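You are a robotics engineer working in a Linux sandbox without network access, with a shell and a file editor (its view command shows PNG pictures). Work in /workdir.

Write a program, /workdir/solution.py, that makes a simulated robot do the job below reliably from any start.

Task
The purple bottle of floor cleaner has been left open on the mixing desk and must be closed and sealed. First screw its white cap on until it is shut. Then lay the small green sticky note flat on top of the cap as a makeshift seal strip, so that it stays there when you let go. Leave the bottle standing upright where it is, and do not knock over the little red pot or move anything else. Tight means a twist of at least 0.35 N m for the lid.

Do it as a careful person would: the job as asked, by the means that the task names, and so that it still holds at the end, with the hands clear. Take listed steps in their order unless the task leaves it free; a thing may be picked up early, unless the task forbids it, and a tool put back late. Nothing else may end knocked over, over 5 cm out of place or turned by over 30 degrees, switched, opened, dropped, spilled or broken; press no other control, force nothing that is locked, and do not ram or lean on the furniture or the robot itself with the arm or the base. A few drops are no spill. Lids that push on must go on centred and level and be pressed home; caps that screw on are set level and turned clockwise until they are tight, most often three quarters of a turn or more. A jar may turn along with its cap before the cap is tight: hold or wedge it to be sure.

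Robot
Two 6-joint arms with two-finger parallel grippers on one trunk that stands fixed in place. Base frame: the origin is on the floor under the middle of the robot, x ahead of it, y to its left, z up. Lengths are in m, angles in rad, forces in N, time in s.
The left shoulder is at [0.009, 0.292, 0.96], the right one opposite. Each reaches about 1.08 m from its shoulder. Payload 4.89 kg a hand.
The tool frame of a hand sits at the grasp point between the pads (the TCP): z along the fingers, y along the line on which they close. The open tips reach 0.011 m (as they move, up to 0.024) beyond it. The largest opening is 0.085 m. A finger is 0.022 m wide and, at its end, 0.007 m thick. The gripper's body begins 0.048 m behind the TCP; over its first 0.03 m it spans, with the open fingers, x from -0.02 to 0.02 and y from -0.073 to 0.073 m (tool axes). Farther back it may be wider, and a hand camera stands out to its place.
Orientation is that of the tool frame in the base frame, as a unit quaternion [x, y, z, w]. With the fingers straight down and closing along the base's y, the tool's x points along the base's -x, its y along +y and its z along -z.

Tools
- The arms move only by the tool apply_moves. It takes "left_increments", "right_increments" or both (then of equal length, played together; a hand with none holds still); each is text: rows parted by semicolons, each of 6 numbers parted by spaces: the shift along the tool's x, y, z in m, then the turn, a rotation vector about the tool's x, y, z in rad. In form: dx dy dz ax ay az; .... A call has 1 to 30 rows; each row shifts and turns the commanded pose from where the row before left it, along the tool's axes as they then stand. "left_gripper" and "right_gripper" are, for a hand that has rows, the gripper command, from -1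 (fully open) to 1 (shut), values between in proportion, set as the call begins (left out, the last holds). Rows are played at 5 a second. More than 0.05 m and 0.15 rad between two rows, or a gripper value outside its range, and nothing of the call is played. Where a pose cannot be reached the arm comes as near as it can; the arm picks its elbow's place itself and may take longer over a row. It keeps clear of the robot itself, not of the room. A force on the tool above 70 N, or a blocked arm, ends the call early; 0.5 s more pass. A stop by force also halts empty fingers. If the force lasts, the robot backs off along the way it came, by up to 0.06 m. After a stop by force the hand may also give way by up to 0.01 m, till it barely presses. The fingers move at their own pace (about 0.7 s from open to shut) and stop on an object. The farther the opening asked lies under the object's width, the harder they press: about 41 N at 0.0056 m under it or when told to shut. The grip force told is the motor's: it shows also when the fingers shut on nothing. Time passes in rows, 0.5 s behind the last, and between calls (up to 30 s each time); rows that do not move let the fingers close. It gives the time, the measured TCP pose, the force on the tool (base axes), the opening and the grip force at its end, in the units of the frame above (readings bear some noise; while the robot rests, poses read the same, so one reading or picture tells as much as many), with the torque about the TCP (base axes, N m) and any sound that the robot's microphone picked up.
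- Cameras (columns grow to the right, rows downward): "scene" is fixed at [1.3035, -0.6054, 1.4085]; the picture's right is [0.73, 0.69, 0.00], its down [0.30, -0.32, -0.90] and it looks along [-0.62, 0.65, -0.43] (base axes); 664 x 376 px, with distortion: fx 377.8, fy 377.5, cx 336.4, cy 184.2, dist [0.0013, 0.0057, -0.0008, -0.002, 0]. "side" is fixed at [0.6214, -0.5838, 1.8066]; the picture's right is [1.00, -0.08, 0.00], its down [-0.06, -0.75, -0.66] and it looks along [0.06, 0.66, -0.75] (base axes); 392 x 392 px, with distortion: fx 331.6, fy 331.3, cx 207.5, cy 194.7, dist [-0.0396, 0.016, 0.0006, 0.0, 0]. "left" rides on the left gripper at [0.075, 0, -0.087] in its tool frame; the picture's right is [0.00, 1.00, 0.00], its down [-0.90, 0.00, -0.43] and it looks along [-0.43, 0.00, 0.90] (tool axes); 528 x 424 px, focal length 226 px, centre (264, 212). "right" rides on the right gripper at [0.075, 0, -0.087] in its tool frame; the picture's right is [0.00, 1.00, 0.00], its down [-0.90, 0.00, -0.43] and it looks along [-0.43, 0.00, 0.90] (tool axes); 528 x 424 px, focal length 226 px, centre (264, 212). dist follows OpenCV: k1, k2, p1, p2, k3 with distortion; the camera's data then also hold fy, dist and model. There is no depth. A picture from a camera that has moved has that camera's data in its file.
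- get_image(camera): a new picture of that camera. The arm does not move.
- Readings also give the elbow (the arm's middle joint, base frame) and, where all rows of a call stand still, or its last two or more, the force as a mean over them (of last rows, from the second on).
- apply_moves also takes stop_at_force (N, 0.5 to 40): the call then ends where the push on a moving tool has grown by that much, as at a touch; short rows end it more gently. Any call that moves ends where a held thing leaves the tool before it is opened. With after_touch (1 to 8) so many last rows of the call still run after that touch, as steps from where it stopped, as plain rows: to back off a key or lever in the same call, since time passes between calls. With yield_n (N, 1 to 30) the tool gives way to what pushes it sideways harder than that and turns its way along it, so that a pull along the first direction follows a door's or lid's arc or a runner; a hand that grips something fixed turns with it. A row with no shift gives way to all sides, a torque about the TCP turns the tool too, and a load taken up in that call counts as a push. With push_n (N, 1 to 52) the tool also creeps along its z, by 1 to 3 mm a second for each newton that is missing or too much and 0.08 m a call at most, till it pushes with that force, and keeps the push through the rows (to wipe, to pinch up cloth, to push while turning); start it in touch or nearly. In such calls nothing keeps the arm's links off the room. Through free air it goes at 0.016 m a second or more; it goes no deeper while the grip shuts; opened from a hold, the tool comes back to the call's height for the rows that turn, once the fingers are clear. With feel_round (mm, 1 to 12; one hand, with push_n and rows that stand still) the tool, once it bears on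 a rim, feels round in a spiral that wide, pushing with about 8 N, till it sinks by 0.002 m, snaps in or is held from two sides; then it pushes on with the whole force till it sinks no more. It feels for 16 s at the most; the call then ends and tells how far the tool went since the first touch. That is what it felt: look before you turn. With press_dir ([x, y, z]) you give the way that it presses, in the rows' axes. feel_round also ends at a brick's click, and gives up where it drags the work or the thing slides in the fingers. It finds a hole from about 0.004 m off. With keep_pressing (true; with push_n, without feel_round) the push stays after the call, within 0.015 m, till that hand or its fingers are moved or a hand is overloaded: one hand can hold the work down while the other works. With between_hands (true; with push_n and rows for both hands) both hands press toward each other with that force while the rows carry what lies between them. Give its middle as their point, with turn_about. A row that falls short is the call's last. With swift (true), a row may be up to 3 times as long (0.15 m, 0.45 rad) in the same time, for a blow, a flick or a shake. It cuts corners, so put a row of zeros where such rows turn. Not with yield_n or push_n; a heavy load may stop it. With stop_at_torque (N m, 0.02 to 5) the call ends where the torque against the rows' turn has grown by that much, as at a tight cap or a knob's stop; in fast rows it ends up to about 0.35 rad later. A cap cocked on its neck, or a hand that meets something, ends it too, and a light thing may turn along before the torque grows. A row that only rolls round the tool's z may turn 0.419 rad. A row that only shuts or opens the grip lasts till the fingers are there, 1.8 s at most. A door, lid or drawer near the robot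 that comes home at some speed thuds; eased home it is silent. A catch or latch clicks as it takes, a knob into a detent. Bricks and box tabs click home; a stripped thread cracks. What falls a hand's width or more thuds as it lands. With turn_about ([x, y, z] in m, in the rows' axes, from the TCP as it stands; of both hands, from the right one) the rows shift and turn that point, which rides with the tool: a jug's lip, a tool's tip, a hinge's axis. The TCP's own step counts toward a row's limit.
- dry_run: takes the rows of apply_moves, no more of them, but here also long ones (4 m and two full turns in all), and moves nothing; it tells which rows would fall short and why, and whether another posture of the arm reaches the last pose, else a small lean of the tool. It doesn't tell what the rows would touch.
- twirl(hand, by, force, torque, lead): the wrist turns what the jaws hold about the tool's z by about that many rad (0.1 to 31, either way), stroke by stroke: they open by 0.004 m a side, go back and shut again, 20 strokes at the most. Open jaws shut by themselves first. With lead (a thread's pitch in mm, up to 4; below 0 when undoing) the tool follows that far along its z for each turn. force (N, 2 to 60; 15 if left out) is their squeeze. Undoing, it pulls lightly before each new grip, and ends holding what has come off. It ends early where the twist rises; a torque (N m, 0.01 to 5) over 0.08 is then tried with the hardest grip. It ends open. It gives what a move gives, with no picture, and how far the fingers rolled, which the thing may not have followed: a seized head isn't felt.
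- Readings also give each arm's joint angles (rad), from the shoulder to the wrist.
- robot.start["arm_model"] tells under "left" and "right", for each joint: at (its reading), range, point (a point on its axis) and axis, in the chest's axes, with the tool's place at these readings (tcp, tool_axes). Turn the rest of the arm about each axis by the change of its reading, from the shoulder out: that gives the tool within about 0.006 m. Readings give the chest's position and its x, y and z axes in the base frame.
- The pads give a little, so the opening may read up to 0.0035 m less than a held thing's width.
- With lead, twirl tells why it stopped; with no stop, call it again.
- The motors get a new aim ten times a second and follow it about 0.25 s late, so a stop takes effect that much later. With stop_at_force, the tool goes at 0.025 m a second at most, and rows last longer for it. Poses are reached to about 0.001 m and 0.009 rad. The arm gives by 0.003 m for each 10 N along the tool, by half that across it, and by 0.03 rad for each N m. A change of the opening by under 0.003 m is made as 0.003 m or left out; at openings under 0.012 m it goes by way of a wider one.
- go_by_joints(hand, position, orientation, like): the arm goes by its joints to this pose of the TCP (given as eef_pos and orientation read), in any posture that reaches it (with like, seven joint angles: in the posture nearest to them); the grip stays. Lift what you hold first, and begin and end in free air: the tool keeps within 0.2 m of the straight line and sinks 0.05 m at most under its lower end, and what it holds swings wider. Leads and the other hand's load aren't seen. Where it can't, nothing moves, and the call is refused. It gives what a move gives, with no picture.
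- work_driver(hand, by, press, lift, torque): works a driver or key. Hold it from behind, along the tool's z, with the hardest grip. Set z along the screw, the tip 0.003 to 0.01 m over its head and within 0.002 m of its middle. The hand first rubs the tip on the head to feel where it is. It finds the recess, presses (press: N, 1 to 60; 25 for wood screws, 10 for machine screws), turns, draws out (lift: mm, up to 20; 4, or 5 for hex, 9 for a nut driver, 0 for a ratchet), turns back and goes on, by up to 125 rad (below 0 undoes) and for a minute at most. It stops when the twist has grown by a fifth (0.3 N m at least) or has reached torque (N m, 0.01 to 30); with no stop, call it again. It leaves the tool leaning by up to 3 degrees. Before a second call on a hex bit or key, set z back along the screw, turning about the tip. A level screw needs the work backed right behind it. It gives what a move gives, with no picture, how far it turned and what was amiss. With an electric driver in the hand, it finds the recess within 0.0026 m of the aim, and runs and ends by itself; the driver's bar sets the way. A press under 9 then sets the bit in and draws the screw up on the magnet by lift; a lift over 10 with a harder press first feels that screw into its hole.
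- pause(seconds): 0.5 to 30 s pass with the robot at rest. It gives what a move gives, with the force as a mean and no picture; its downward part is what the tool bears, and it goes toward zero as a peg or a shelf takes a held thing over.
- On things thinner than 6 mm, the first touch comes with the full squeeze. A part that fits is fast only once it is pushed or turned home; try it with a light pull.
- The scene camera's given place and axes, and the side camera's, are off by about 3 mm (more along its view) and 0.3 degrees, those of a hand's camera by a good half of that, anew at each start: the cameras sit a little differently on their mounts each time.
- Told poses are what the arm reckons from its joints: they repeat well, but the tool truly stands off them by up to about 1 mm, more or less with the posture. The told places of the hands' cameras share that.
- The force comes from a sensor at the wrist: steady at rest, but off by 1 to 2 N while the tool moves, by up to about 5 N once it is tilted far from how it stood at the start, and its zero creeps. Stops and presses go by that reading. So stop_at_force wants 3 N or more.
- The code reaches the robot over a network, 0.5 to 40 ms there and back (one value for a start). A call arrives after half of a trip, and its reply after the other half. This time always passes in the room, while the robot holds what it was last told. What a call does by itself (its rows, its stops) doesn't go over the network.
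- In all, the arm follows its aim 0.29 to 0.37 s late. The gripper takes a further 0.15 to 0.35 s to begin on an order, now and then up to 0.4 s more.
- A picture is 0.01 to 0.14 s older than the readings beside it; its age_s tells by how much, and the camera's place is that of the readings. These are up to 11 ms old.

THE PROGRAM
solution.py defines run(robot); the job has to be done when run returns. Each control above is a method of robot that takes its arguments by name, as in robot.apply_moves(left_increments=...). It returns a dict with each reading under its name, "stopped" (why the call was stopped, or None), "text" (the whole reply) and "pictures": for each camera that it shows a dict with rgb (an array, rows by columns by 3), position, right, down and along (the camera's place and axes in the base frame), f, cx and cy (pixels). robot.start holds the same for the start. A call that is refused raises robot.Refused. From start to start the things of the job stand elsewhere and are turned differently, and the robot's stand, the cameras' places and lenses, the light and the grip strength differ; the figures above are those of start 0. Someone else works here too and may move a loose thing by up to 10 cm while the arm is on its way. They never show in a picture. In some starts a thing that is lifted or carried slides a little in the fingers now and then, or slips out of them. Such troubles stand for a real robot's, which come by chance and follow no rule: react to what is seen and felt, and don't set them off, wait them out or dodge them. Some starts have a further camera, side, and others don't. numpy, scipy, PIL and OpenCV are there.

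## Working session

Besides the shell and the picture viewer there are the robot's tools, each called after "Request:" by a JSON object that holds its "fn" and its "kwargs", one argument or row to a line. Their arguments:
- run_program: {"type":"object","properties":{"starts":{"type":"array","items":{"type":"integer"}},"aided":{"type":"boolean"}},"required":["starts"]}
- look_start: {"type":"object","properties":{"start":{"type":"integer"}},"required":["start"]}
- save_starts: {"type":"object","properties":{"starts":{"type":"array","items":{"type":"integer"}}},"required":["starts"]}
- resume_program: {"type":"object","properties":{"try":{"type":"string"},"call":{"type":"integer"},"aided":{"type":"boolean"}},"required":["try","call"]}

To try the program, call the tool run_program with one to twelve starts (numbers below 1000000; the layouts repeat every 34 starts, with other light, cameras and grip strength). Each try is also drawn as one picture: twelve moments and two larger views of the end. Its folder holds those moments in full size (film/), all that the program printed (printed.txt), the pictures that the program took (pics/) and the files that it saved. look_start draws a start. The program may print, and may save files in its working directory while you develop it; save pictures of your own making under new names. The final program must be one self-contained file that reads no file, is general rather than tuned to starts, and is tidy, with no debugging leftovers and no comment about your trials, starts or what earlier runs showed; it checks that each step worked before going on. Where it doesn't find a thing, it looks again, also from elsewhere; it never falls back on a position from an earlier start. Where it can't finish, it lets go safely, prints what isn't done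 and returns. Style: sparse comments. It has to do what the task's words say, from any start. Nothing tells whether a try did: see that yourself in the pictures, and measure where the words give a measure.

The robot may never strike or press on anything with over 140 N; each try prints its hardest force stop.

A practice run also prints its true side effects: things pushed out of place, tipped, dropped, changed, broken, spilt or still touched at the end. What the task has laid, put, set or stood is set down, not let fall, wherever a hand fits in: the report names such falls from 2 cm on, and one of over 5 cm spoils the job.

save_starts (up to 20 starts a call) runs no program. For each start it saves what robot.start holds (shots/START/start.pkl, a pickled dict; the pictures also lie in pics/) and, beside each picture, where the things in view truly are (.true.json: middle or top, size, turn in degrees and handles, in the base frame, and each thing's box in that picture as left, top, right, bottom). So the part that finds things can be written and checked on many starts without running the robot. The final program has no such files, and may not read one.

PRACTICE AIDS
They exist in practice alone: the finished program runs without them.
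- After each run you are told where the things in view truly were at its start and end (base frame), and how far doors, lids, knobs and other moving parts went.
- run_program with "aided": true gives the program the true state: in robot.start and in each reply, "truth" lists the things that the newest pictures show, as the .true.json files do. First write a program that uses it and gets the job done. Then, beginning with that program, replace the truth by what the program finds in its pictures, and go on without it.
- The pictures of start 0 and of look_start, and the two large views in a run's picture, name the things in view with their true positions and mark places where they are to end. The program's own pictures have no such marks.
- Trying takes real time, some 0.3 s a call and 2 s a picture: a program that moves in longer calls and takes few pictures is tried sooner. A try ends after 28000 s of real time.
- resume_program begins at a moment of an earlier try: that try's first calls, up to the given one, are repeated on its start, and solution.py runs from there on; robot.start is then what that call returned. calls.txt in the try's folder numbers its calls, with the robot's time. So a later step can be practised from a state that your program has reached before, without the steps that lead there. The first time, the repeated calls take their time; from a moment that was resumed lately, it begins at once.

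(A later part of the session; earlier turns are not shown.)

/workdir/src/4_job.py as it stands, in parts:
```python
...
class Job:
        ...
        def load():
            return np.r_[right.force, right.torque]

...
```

View /workdir/v/s.png

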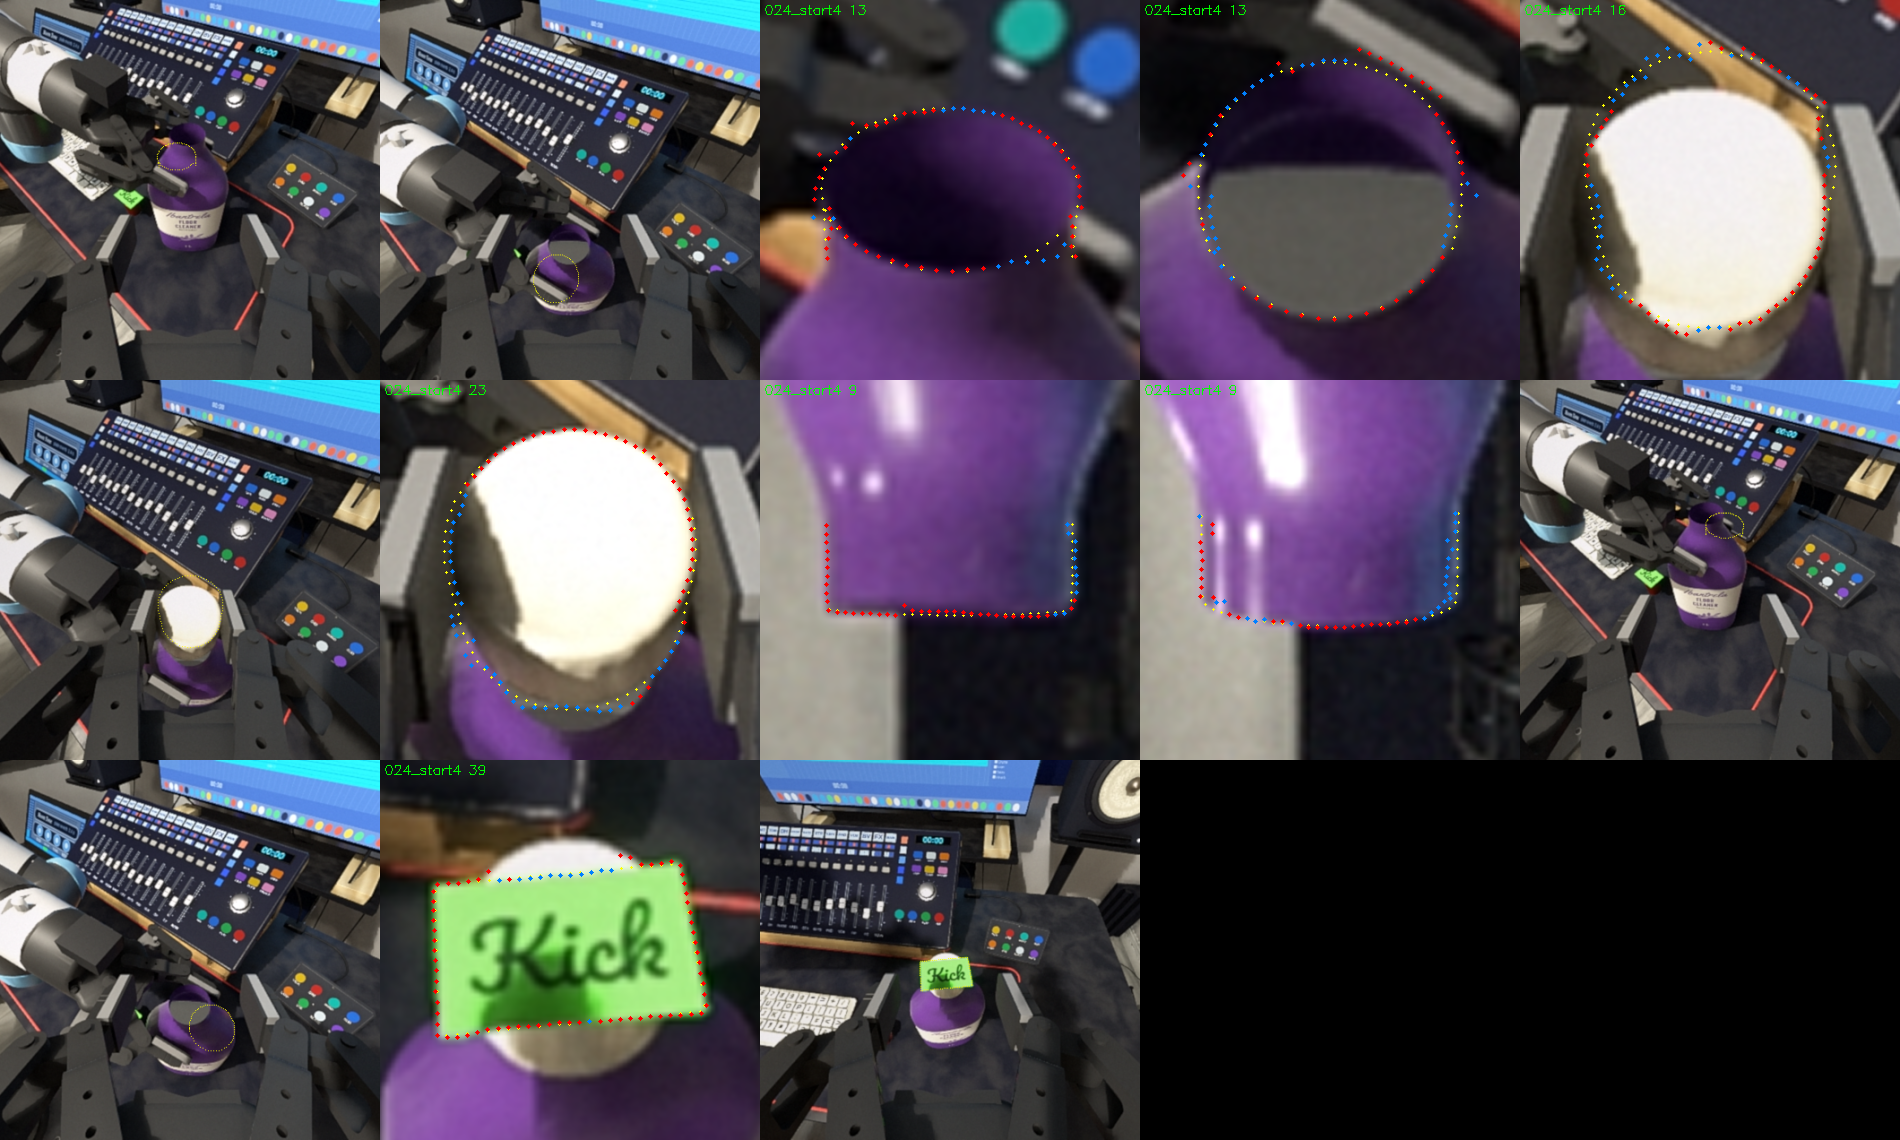

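```bash
cd /workdir; python - <<'E'
import pickle,json,glob
log=pickle.load(open('runs/024_start4/log.pkl','rb'))
print([(i,e[5][1]) for i,e in enumerate(log) if e[2]=='bottle' and e[5]])
E
ls runs/024_start4/pics | head -8; grep -n "" runs/024_start4/calls.txt | sed -n '95,200p' | awk '{printf "%s ", $0} NR%8==0 {print ""}' | head -20; ls runs/024_start4/film
```

```text
[(0, -6.0), (3, -6.0), (4, -6.0), (5, -6.0), (6, -6.0), (7, -6.0), (8, -6.0), (9, -6.0), (10, -7.0), (11, -7.0), (12, -7.0), (13, -7.0), (17, -10.0), (18, -10.0), (19, -10.0), (20, -10.0)]
000_left.json
000_left.png
000_right.json
000_right.png
000_scene.json
000_scene.png
000_side.json
000_side.png
95:95 158.5 s get_image 96:96 160.5 s apply_moves 97:97 160.5 s get_image 98:98 163.3 s apply_moves 99:99 165.3 s apply_moves 100:100 166.6 s apply_moves 101:101 168.4 s apply_moves 102:102 170.7 s apply_moves 
103:103 172.0 s apply_moves 104:104 172.0 s get_image 105:105 173.3 s apply_moves 106:106 175.0 s apply_moves 107:107 179.3 s apply_moves 108:108 180.6 s apply_moves 109:109 180.6 s get_image 110:110 182.0 s apply_moves 
111:111 184.7 s apply_moves 112:112 185.6 s apply_moves 113:113 188.0 s apply_moves 114:114 188.1 s get_image 115:115 189.4 s apply_moves 116:116 191.5 s apply_moves 117:117 193.2 s apply_moves 118:118 194.9 s apply_moves 
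119:119 196.6 s apply_moves 120:120 198.2 s apply_moves 121:121 199.9 s apply_moves 122:122 201.2 s apply_moves 123:123 202.5 s apply_moves 124:124 203.4 s apply_moves 125:125 205.9 s apply_moves 126:126 205.9 s get_image 
127:127 207.2 s apply_moves 128:128 209.3 s apply_moves 129:129 211.0 s apply_moves 130:130 212.7 s apply_moves 131:131 214.4 s apply_moves 132:132 216.7 s apply_moves 133:133 218.4 s apply_moves 134:134 220.6 s apply_moves 
135:135 221.8 s apply_moves 136:136 222.7 s apply_moves 137:137 225.2 s apply_moves 138:138 225.2 s get_image 139:139 226.5 s apply_moves 140:140 228.7 s apply_moves 141:141 230.4 s apply_moves 142:142 232.0 s apply_moves 
143:143 233.7 s apply_moves 144:144 235.4 s apply_moves 145:145 237.1 s apply_moves 146:146 238.8 s apply_moves 147:147 240.1 s apply_moves 148:148 241.0 s apply_moves 149:149 243.4 s apply_moves 150:150 243.5 s get_image 
151:151 244.8 s apply_moves 152:152 246.9 s apply_moves 153:153 248.6 s apply_moves 154:154 250.3 s apply_moves 155:155 252.0 s apply_moves 156:156 253.7 s apply_moves 157:157 255.3 s apply_moves 158:158 257.5 s apply_moves 
159:159 258.8 s apply_moves 160:160 259.6 s apply_moves 161:161 262.1 s apply_moves 162:162 262.1 s get_image 163:163 263.4 s apply_moves 164:164 265.4 s apply_moves 165:165 267.1 s apply_moves 166:166 268.8 s apply_moves 
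167:167 270.4 s apply_moves 168:168 272.1 s apply_moves 169:169 273.8 s apply_moves 170:170 275.9 s apply_moves 171:171 277.4 s apply_moves 172:172 278.3 s apply_moves 173:173 280.7 s apply_moves 174:174 280.8 s get_image 
175:175 282.1 s apply_moves 176:176 284.0 s apply_moves 177:177 285.7 s apply_moves 178:178 287.4 s apply_moves 179:179 289.1 s apply_moves 180:180 290.8 s apply_moves 181:181 292.5 s apply_moves 182:182 294.6 s apply_moves 
183:183 295.9 s apply_moves 184:184 296.8 s apply_moves 185:185 299.3 s apply_moves 186:186 299.3 s get_image 187:187 300.6 s apply_moves 188:188 302.8 s apply_moves 189:189 304.5 s apply_moves 190:190 306.1 s apply_moves 
191:191 307.8 s apply_moves 192:192 309.5 s apply_moves 193:193 311.2 s apply_moves 194:194 312.9 s apply_moves 195:195 314.6 s apply_moves 196:196 317.2 s apply_moves 197:197 318.7 s apply_moves 198:198 319.9 s apply_moves 
199:199 321.5 s apply_moves 200:200 322.4 s apply_moves 00_0s.png
01_16s.png
02_37s.png
03_57s.png
04_81s.png
05_132s.png
06_168s.png
07_200s.png
08_249s.png
09_291s.png
10_362s.png
11_408s.png
```

```bash
cd /workdir; cat mk.sh; wc -l src/*.py dev.py; cat src/1_head.py src/2_vision.py
```

```text
#!/bin/sh
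cd /workdir; cat src/[1-4]_*.py > solution.py; [ "$1" = dev ] && cat dev.py >> solution.py; python -m py_compile solution.py
   76 src/1_head.py
  174 src/2_vision.py
  173 src/3_arm.py
  390 src/4_job.py
   41 dev.py
  854 total
"""Screws the cap onto the floor cleaner, then lays the sticky note on top of the cap.

The left hand steadies the bottle while the right one fetches the cap and screws it on.
The right hand then steadies the pot while the left one peels the note off, and pins
the note on the cap while the left one lets go.
"""
from collections import namedtuple

import cv2
import numpy as np
from scipy.spatial.transform import Rotation

UP = np.array([0.0, 0.0, 1.0])
rad = np.radians

CAP_RADIUS, CAP_HEIGHT = 0.02, 0.024
NECK_RADIUS, BOTTLE_RADIUS, BOTTLE_HEIGHT = 0.017, 0.05, 0.233
NOTE_LENGTH, NOTE_WIDTH = 0.046, 0.03
POT_RADIUS, POT_HEIGHT = 0.0135, 0.05
FINGERTIP = 0.024
TIGHT, TIGHT_ENOUGH = 0.55, 0.43


class Setback(Exception):
    """A step did not work out."""


# Geometry

def unit(v):
    return np.asarray(v, float) / np.linalg.norm(v)


def level(heading):
    return np.array([np.cos(heading), np.sin(heading), 0.0])


def bearing(v):
    return np.arctan2(v[1], v[0])


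def wrap(angle):
    return (angle + np.pi) % (2 * np.pi) - np.pi


def cross(a, b):
    return np.array([a[1] * b[2] - a[2] * b[1], a[2] * b[0] - a[0] * b[2], a[0] * b[1] - a[1] * b[0]])


def turn(axis, angle):
    x, y, z = axis
    k = np.array([[0, -z, y], [z, 0, -x], [-y, x, 0]])
    return np.eye(3) + np.sin(angle) * k + (1 - np.cos(angle)) * k @ k


def angle_about(axis, a, b):
    return np.arctan2(axis @ cross(a, b), a @ b - (a @ axis) * (b @ axis))


def aim(heading, dip, roll=0.0):
    """Tool axes for fingers along heading, dip below level. Unrolled, the camera is on top."""
    z = level(heading) * np.cos(dip) - UP * np.sin(dip)
    y = level(heading - np.pi / 2)
    return np.column_stack([cross(y, z), y, z]) @ turn(UP, roll)


def rings(*sections, n=48):
    around = np.array([level(a) for a in np.arange(n) * 2 * np.pi / n])
    return np.vstack([around * radius + UP * height for radius, height in sections])


def grid(middle, span, step):
    axes = [m + np.arange(-round(s / step), round(s / step) + 1) * step for m, s in zip(middle, span)]
    return np.stack(np.meshgrid(*axes), -1).reshape(-1, 3).astype(np.float32)


# Vision

def white(r, g, b):
    return np.minimum(np.minimum(r, g), b) / 255


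def purple(r, g, b):
    return np.clip((np.minimum(r, b) - g - 2) / 45, 0, 1)


def green(r, g, b):
    return np.clip((g - np.maximum(r, b) - 4) / 16, 0, 1)


# hull: corners of the shape; core: points inside it; halo: a distance from the origin that is outside it.
Thing = namedtuple('Thing', 'name colour hull core halo')
CAP = Thing('cap', white, rings((CAP_RADIUS, -0.0115), (0.0193, 0.0105), (0.0183, 0.012)),
            rings((0.014, -0.006), (0.014, 0.009), n=6), 0.031)
NECK = Thing('bottle', purple, rings((NECK_RADIUS, -0.012), (NECK_RADIUS, 0.0)),
             rings((0.012, -0.004), (0.014, -0.025), (0.016, -0.06), n=6), 0.026)
NOTE = Thing('note', green, np.array([[x * NOTE_LENGTH / 2, y * NOTE_WIDTH / 2, 0] for x in (-1, 1) for y in (-1, 1)]),
             rings((0.005, 0.0), (0.012, 0.0), n=6), 0.034)


class View:
    def __init__(self, picture):
        self.rgb = np.asarray(picture['rgb'], np.float32)
        self.at = np.array(picture['position'])
        self.axes = np.array([picture[k] for k in ('right', 'down', 'along')])
        self.f = np.array([picture['f'], picture.get('fy', picture['f'])])
        self.centre = np.array([picture['cx'], picture['cy']]) - 0.5
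        self.dist = picture.get('dist')
        self.maps = {}

    def depth(self, points):
        return np.maximum((points - self.at) @ self.axes[2], 1e-3)

    def project(self, points):
        xy = np.clip((points - self.at) @ self.axes[:2].T / self.depth(points)[..., None], -1.6, 1.6)
        if self.dist is not None:
            k1, k2, p1, p2, k3 = self.dist
            x, y = xy[..., 0], xy[..., 1]
            r2 = x * x + y * y
            bulge = np.maximum(1 + r2 * (k1 + r2 * (k2 + r2 * k3)), 0.7)
            xy = np.stack([x * bulge + 2 * p1 * x * y + p2 * (r2 + 2 * x * x),
                           y * bulge + 2 * p2 * x * y + p1 * (r2 + 2 * y * y)], -1)
        return xy * self.f + self.centre

    def sample(self, pixels, colour=None):
        if colour and colour not in self.maps:
            self.maps[colour] = colour(*cv2.split(self.rgb))
        image = self.maps[colour] if colour else self.rgb
        parts = [cv2.remap(image, pixels[i:i + 30000].astype(np.float32), None, cv2.INTER_LINEAR)
                 for i in range(0, len(pixels), 30000)]
        return np.concatenate(parts)

    def contrast(self, thing, places):
        """How well the thing would stand out from its surroundings at each place."""
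        inside = self.sample(self.project(places[:, None] + thing.core), thing.colour)
        halo = rings((thing.halo, 0), n=16)[:, :2] * self.f / self.depth(places)[:, None, None]
        outside = self.sample(self.project(places)[:, None] + halo, thing.colour)
        return np.maximum(inside.mean(1) - outside.mean(1) - 0.5 * (inside.std(1) + outside.std(1)), 0)

    def outline(self, thing, pose, n=80):
        """Points of the thing that lie on its outline, and the outward normals in the picture."""
        pixels = self.project(posed(thing.hull, pose))
        order = cv2.convexHull(pixels.astype(np.float32), returnPoints=False).ravel()
        order = np.r_[order, order[0]]
        sides = np.diff(pixels[order], axis=0)
        lengths = np.linalg.norm(sides, axis=1)
        run = np.r_[0, np.cumsum(lengths)]
        at = (np.arange(n) + 0.5) / n * run[-1]
        points = np.column_stack([np.interp(at, run, c) for c in thing.hull[order].T])
        side = np.searchsorted(run, at) - 1
        normals = sides[side, ::-1] * [1, -1] / lengths[side, None]
        if thing is NECK:
            upper = points[:, 2] > thing.hull[0, 2] + 1e-4
            points, normals = points[upper], normals[upper]
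            if self.at[2] > pose[2] + 0.02:
                near = bearing(self.at - pose[:3]) + np.linspace(-1.1, 1.1, n // 4)
                arc = NECK_RADIUS * np.array([level(a) for a in near])
                along = np.gradient(self.project(posed(arc, pose)), axis=0)
                points = np.vstack([points, arc])
                normals = np.vstack([normals, [unit([v[1], -v[0]]) for v in along]])
        return points, normals

    def edge(self, thing, pixels, normals):
        """Colour change across each pixel, and its strength as an edge with the thing's colour behind it."""
        def at(shift, colour=None):
            return self.sample(pixels + normals * shift, colour)

        inner, outer = at(-1.2), at(1.2)
        change = np.linalg.norm(inner - outer, axis=2)
        behind = (at(-2, thing.colour) + at(-4.5, thing.colour)) / 2 - at(2.5, thing.colour)
        return change, change / (np.linalg.norm(inner + outer, axis=2) + 120) * np.clip(behind / 0.2, 0, 1)

    def support(self, thing, pose, shifts):
        """Share of the outline that lies on edges, for each shift of the pose."""
        points, normals = self.outline(thing, pose, 48)
        strength = self.edge(thing, self.project(posed(points, pose) + shifts[:, None]), normals)[1]
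        return np.tanh(strength / 0.15).mean(1)

    def snap(self, thing, pixels, normals, reach):
        """Offset and strength of the best edge along each normal."""
        offsets = np.arange(-reach, reach + 0.1, 0.25)
        change, strength = self.edge(thing, pixels[:, None] + normals[:, None] * offsets[:, None], normals[:, None])
        best = np.argmax(strength * (1 - 0.6 * (offsets / reach) ** 2), axis=1)
        weights = (np.abs(offsets - offsets[best, None]) < 1.6) * change ** 4 + 1e-9
        return (weights * offsets).sum(1) / weights.sum(1), strength[np.arange(len(best)), best]


def posed(points, pose):
    return points @ turn(UP, pose[3]).T + pose[:3]


def coloured(views, thing, places):
    """In how many views each place shows the thing's colour."""
    return sum(view.sample(view.project(places[:, None] + thing.core[::6].mean(0)), thing.colour)[:, 0] > 0.3
               for view in views)


def search(views, thing, places, seen_by):
    """The place where the thing stands out best, and its contrast in each view."""
    places = places[coloured(views, thing, places) >= seen_by]
    if not len(places):
        return None, np.zeros(len(views))
    contrasts = np.array([view.contrast(thing, places) for view in views])
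    scores = np.sqrt(contrasts).sum(0)
    best = np.argmax(scores)
    peak = (scores >= 0.97 * scores[best]) & (np.linalg.norm(places - places[best], axis=1) < 0.02)
    return places[peak].mean(0).astype(float), contrasts[:, best]


def spot(views, thing, places):
    """The thing's rough place if two views agree on it, else None."""
    place, contrasts = search(views, thing, places, 2)
    return place if np.sum(contrasts > 0.2) >= 2 else None


def layer(height, spread):
    return grid((0.75, 0, height), (0.5, 0.9, spread), 0.006)


def measure(views, thing, guess, span, height_sd, yaws=(0.0,)):
    """Fits the outline near a guess; gives x, y, z, yaw and the share of the outline that lies on edges."""
    guess = np.r_[guess, 0.0][:4]
    shifts = grid(np.zeros(3), (span, span, 2 * height_sd), 0.002)
    shifts = shifts[coloured(views, thing, guess[:3] + shifts) == len(views)]
    if not len(shifts):
        return guess, 0.0
    poses = [guess + [0, 0, 0, yaw] for yaw in yaws]
    scores = np.array([np.mean([view.support(thing, pose, shifts) for view in views], axis=0) for pose in poses])
    scores -= 0.02 * (shifts[:, 2] / height_sd) ** 2
    i, j = np.unravel_index(np.argmax(scores), scores.shape)
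    pose = poses[i] + np.r_[shifts[j], 0]
    stiffness = np.diag(1 / np.array([0.02, 0.02, height_sd, 0.5]) ** 2)
    for reach in (4, 3, 3, 2.5, 2.5):
        lhs, rhs = stiffness.copy(), stiffness[2] * (guess[2] - pose[2])
        shares = []
        for view in views:
            points, normals = view.outline(thing, pose)
            pixels = view.project(posed(points, pose))
            offsets, strength = view.snap(thing, pixels, normals, reach)
            slopes = np.column_stack([((view.project(posed(points, pose + d)) - pixels) * normals).sum(1) / 1e-4
                                      for d in np.eye(4) * 1e-4])
            clear = np.clip(strength / 0.12, 0, 1)
            weights = clear / (1 + (3 * offsets / reach) ** 2) / 8
            lhs += slopes.T @ (slopes * weights[:, None])
            rhs += slopes.T @ (offsets * weights)
            shares.append(np.mean(clear * (np.abs(offsets) < 1.2)))
        pose += np.linalg.solve(lhs, rhs)
    return pose, min(shares)
```

```bash
cd /workdir; cat src/3_arm.py
```

```text
# Arms

class Chain:
    """Kinematics of one six-joint arm."""

    JOINTS = [0, 1, 3, 4, 5, 6]

    def __init__(self, start, side):
        model = start['arm_model'][side]
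        chest, origin = np.array(start['chest axes']).T, np.array(start['chest position'])
        self.q0, self.limits = np.array(model['at'])[self.JOINTS], np.array(model['range'])[self.JOINTS]
        self.points = np.array(model['point'])[self.JOINTS] @ chest.T + origin
        self.axes = np.array([unit(chest @ a) for a in np.array(model['axis'])[self.JOINTS]])
        self.p0 = chest @ model['tcp'] + origin
        self.R0 = Rotation.from_matrix(chest @ np.array(model['tool_axes']).T).as_matrix()
        self.base, normal = self.points[0], self.axes[1]
        self.tool = (self.p0 - self.points[4]) @ self.R0[:, 2]
        wrist = self.p0 - self.tool * self.R0[:, 2]
        self.drop = (wrist - self.points[4]) @ self.axes[4]
        self.offset = (wrist - self.base) @ normal
        self.upper, self.fore = (v - (v @ normal) * normal for v in np.diff(self.points[1:4], axis=0))

    def pose(self, q):
        R, t = np.eye(3), np.zeros(3)
        for axis, point, angle in zip(self.axes, self.points, q - self.q0):
            r = turn(axis, angle)
            R, t = R @ r, t + R @ (point - r @ point)
        return R @ self.p0 + t, R @ self.R0

    def solve(self, p, R, flipped):
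        """Joint angles for a pose, or None if it is not comfortably within reach."""
        axes, z, z0 = self.axes, R[:, 2], self.R0[:, 2]
        wrist = p - self.tool * z - self.base
        span = np.hypot(*wrist[:2])
        if span < abs(self.offset) + 0.05:
            return None
        normal = level(bearing(wrist) + np.arccos(self.offset / span))
        fifth = cross(normal, z)
        if np.linalg.norm(fifth) < 0.2:
            return None
        fifth = unit(fifth) * np.sign(cross(axes[1], z0) @ axes[4]) * (-1 if flipped else 1)
        d = np.zeros(6)
        d[0] = angle_about(axes[0], axes[1], normal)
        frame = turn(axes[0], d[0])
        target = frame.T @ (wrist - self.drop * fifth)
        target -= (target @ axes[1]) * axes[1]
        a, b = np.linalg.norm(self.upper), np.linalg.norm(self.fore)
        elbow = (target @ target - a * a - b * b) / (2 * a * b)
        if abs(elbow) > np.cos(0.2):
            return None
        d[2] = np.arccos(elbow) - angle_about(axes[1], self.upper, self.fore)
        d[1] = angle_about(axes[1], self.upper + turn(axes[1], d[2]) @ self.fore, target)
        frame = frame @ turn(axes[1], d[1] + d[2])
        for i, before, after in ((3, axes[4], fifth), (4, z0, z), (5, self.R0[:, 0], R[:, 0])):
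            d[i] = angle_about(axes[i], before, frame.T @ after)
            frame = frame @ turn(axes[i], d[i])
        middle = self.limits.mean(1)
        q = wrap(self.q0 + d - middle) + middle
        return q if np.all((q > self.limits[:, 0] + 0.04) & (q < self.limits[:, 1] - 0.04)) else None


class Grasp(namedtuple('Grasp', 'point ahead heading dip roll flipped', defaults=(0.0, False))):
    """A hand pose that has a point on its axis, so far ahead of the TCP."""

    # Spheres round the hand: x, y, z in tool axes and radius.
    HAND = np.array([[0, s * y, z, r] for s in (-1, 1) for y, z, r in
                     ((0.024, 0.01, 0.012), (0.032, -0.025, 0.016), (0.048, -0.065, 0.02))]
                    + [[x, 0, -0.11, 0.03] for x in (-0.06, 0.06)]
                    + [[0, 0, z, r] for z, r in ((-0.11, 0.045), (-0.17, 0.045), (-0.25, 0.065))])

    def pose(self, back=0.0, up=0.0):
        R = aim(self.heading, self.dip, self.roll)
        return self.point - self.ahead * R[:, 2] - back * level(self.heading) + up * UP, R

    def clearance(self, axis, radius):
        """Room between the hand, on its way in, and an upright cylinder."""
        centres = np.array([p + self.HAND[:, :3] @ R.T for p, R in map(self.pose, (0, 0.04, 0.08, 0.12))])
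        return np.min(np.linalg.norm((centres - axis)[..., :2], axis=2) - self.HAND[:, 3]) - radius


class Arm:
    def __init__(self, robot, side):
        self.robot, self.side, self.other = robot, side, None
        self.chain = Chain(robot.start, side)
        self.read(robot.start)
        self.home = self.goal = self.p, self.R

    def read(self, reply):
        def value(name):
            return np.array(reply[f'{self.side}_{name}'])

        self.p, self.R = value('eef_pos'), Rotation.from_quat(value('orientation')).as_matrix()
        self.force = value('mean force' if f'{self.side}_mean force' in reply else 'ft_force')
        self.torque, self.gap = value('ft_torque'), float(value('finger_gap'))
        self.q = value('joint angles')[Chain.JOINTS]
        self.flipped = self.q[4] * self.chain.q0[4] < 0

    def update(self, reply):
        for arm in (self, self.other):
            arm.read(reply)
            arm.goal = arm.p, arm.R

    def play(self, poses, gap=None, may_stop=False, **options):
        """Follows the poses; tells whether it got to the last one."""
        if gap is not None:
            options[f'{self.side}_gripper'] = float(np.clip(1 - gap / 0.0425, -1, 1))
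        for i in range(0, len(poses), 30):
            batch = [self.goal] + poses[i:i + 30]
            rows = [np.r_[R.T @ (p1 - p), Rotation.from_matrix(R.T @ R1).as_rotvec()]
                    for (p, R), (p1, R1) in zip(batch, batch[1:])]
            options[f'{self.side}_increments'] = '; '.join(' '.join(f'{v:.6f}' for v in row) for row in rows)
            reply = self.robot.apply_moves(**options)
            self.update(reply)
            trouble = reply['stopped'] or next((key for key in reply if 'out of reach' in key), None)
            if trouble and not may_stop:
                raise Setback(f'the {self.side} hand stopped: {trouble}')
            if trouble:
                return False
            if 'push_n' not in options:
                self.goal = batch[-1]
        return True

    def line(self, p, R=None, step=0.04, rest=0, **options):
        p0, R0 = self.goal
        spin = Rotation.from_matrix(R0.T @ (R0 if R is None else R)).as_rotvec()
        n = int(np.ceil(max(1, np.linalg.norm(p - p0) / step, np.linalg.norm(spin) / 0.12)))
        poses = [(p0 + (p - p0) * t, R0 @ Rotation.from_rotvec(spin * t).as_matrix()) for t in np.arange(1, n + 1) / n]
        return self.play(poses + poses[-1:] * rest, **options)

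    def shift(self, by, **options):
        return self.line(self.goal[0] + by, **options)

    def wait(self, rows=2, **options):
        return self.play([self.goal] * rows, **options)

    def jaws(self, gap):
        self.wait(1, gap=gap, may_stop=True)

    def press(self, newtons, rows, **options):
        self.wait(rows, push_n=newtons, press_dir=(-self.goal[1][2]).tolist(), may_stop=True, **options)

    def travel(self, p, R, flipped=False, **options):
        """Goes through free air, joint by joint."""
        q = self.chain.solve(p, R, flipped)
        if q is None:
            raise Setback(f'the {self.side} hand cannot reach its place')
        if flipped != self.flipped:
            self.update(self.robot.go_by_joints(hand=self.side, position=p.tolist(), like=np.insert(q, 2, 0).tolist(),
                                                orientation=Rotation.from_matrix(R).as_quat().tolist()))
        else:
            n = int(np.abs(q - self.q).sum() / 0.04) + 2
            poses = [self.goal]
            for pose in map(self.chain.pose, np.linspace(self.q, q, n)):
                p0, R0 = poses[-1]
                if np.linalg.norm(pose[0] - p0) > 0.03 or Rotation.from_matrix(R0.T @ pose[1]).magnitude() > 0.1:
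                    poses.append(pose)
            self.play(poses[1:])
        self.line(p, R, **options)

    def reaches(self, grasp, *standoffs):
        """Whether the grasp and these standoffs from it lie within one sweep of the wrist."""
        joints = [self.chain.solve(*grasp.pose(*s), grasp.flipped) for s in ((0, 0),) + standoffs]
        return all(q is not None for q in joints) and np.ptp([q[5] for q in joints]) < 2

    def look(self):
        return View(self.robot.get_image(camera=self.side)['pictures'][self.side])

    def look_from(self, p, R, **options):
        self.line(p, R, rest=2, **options)
        self.goal = self.p, self.R
        return self.look()
```

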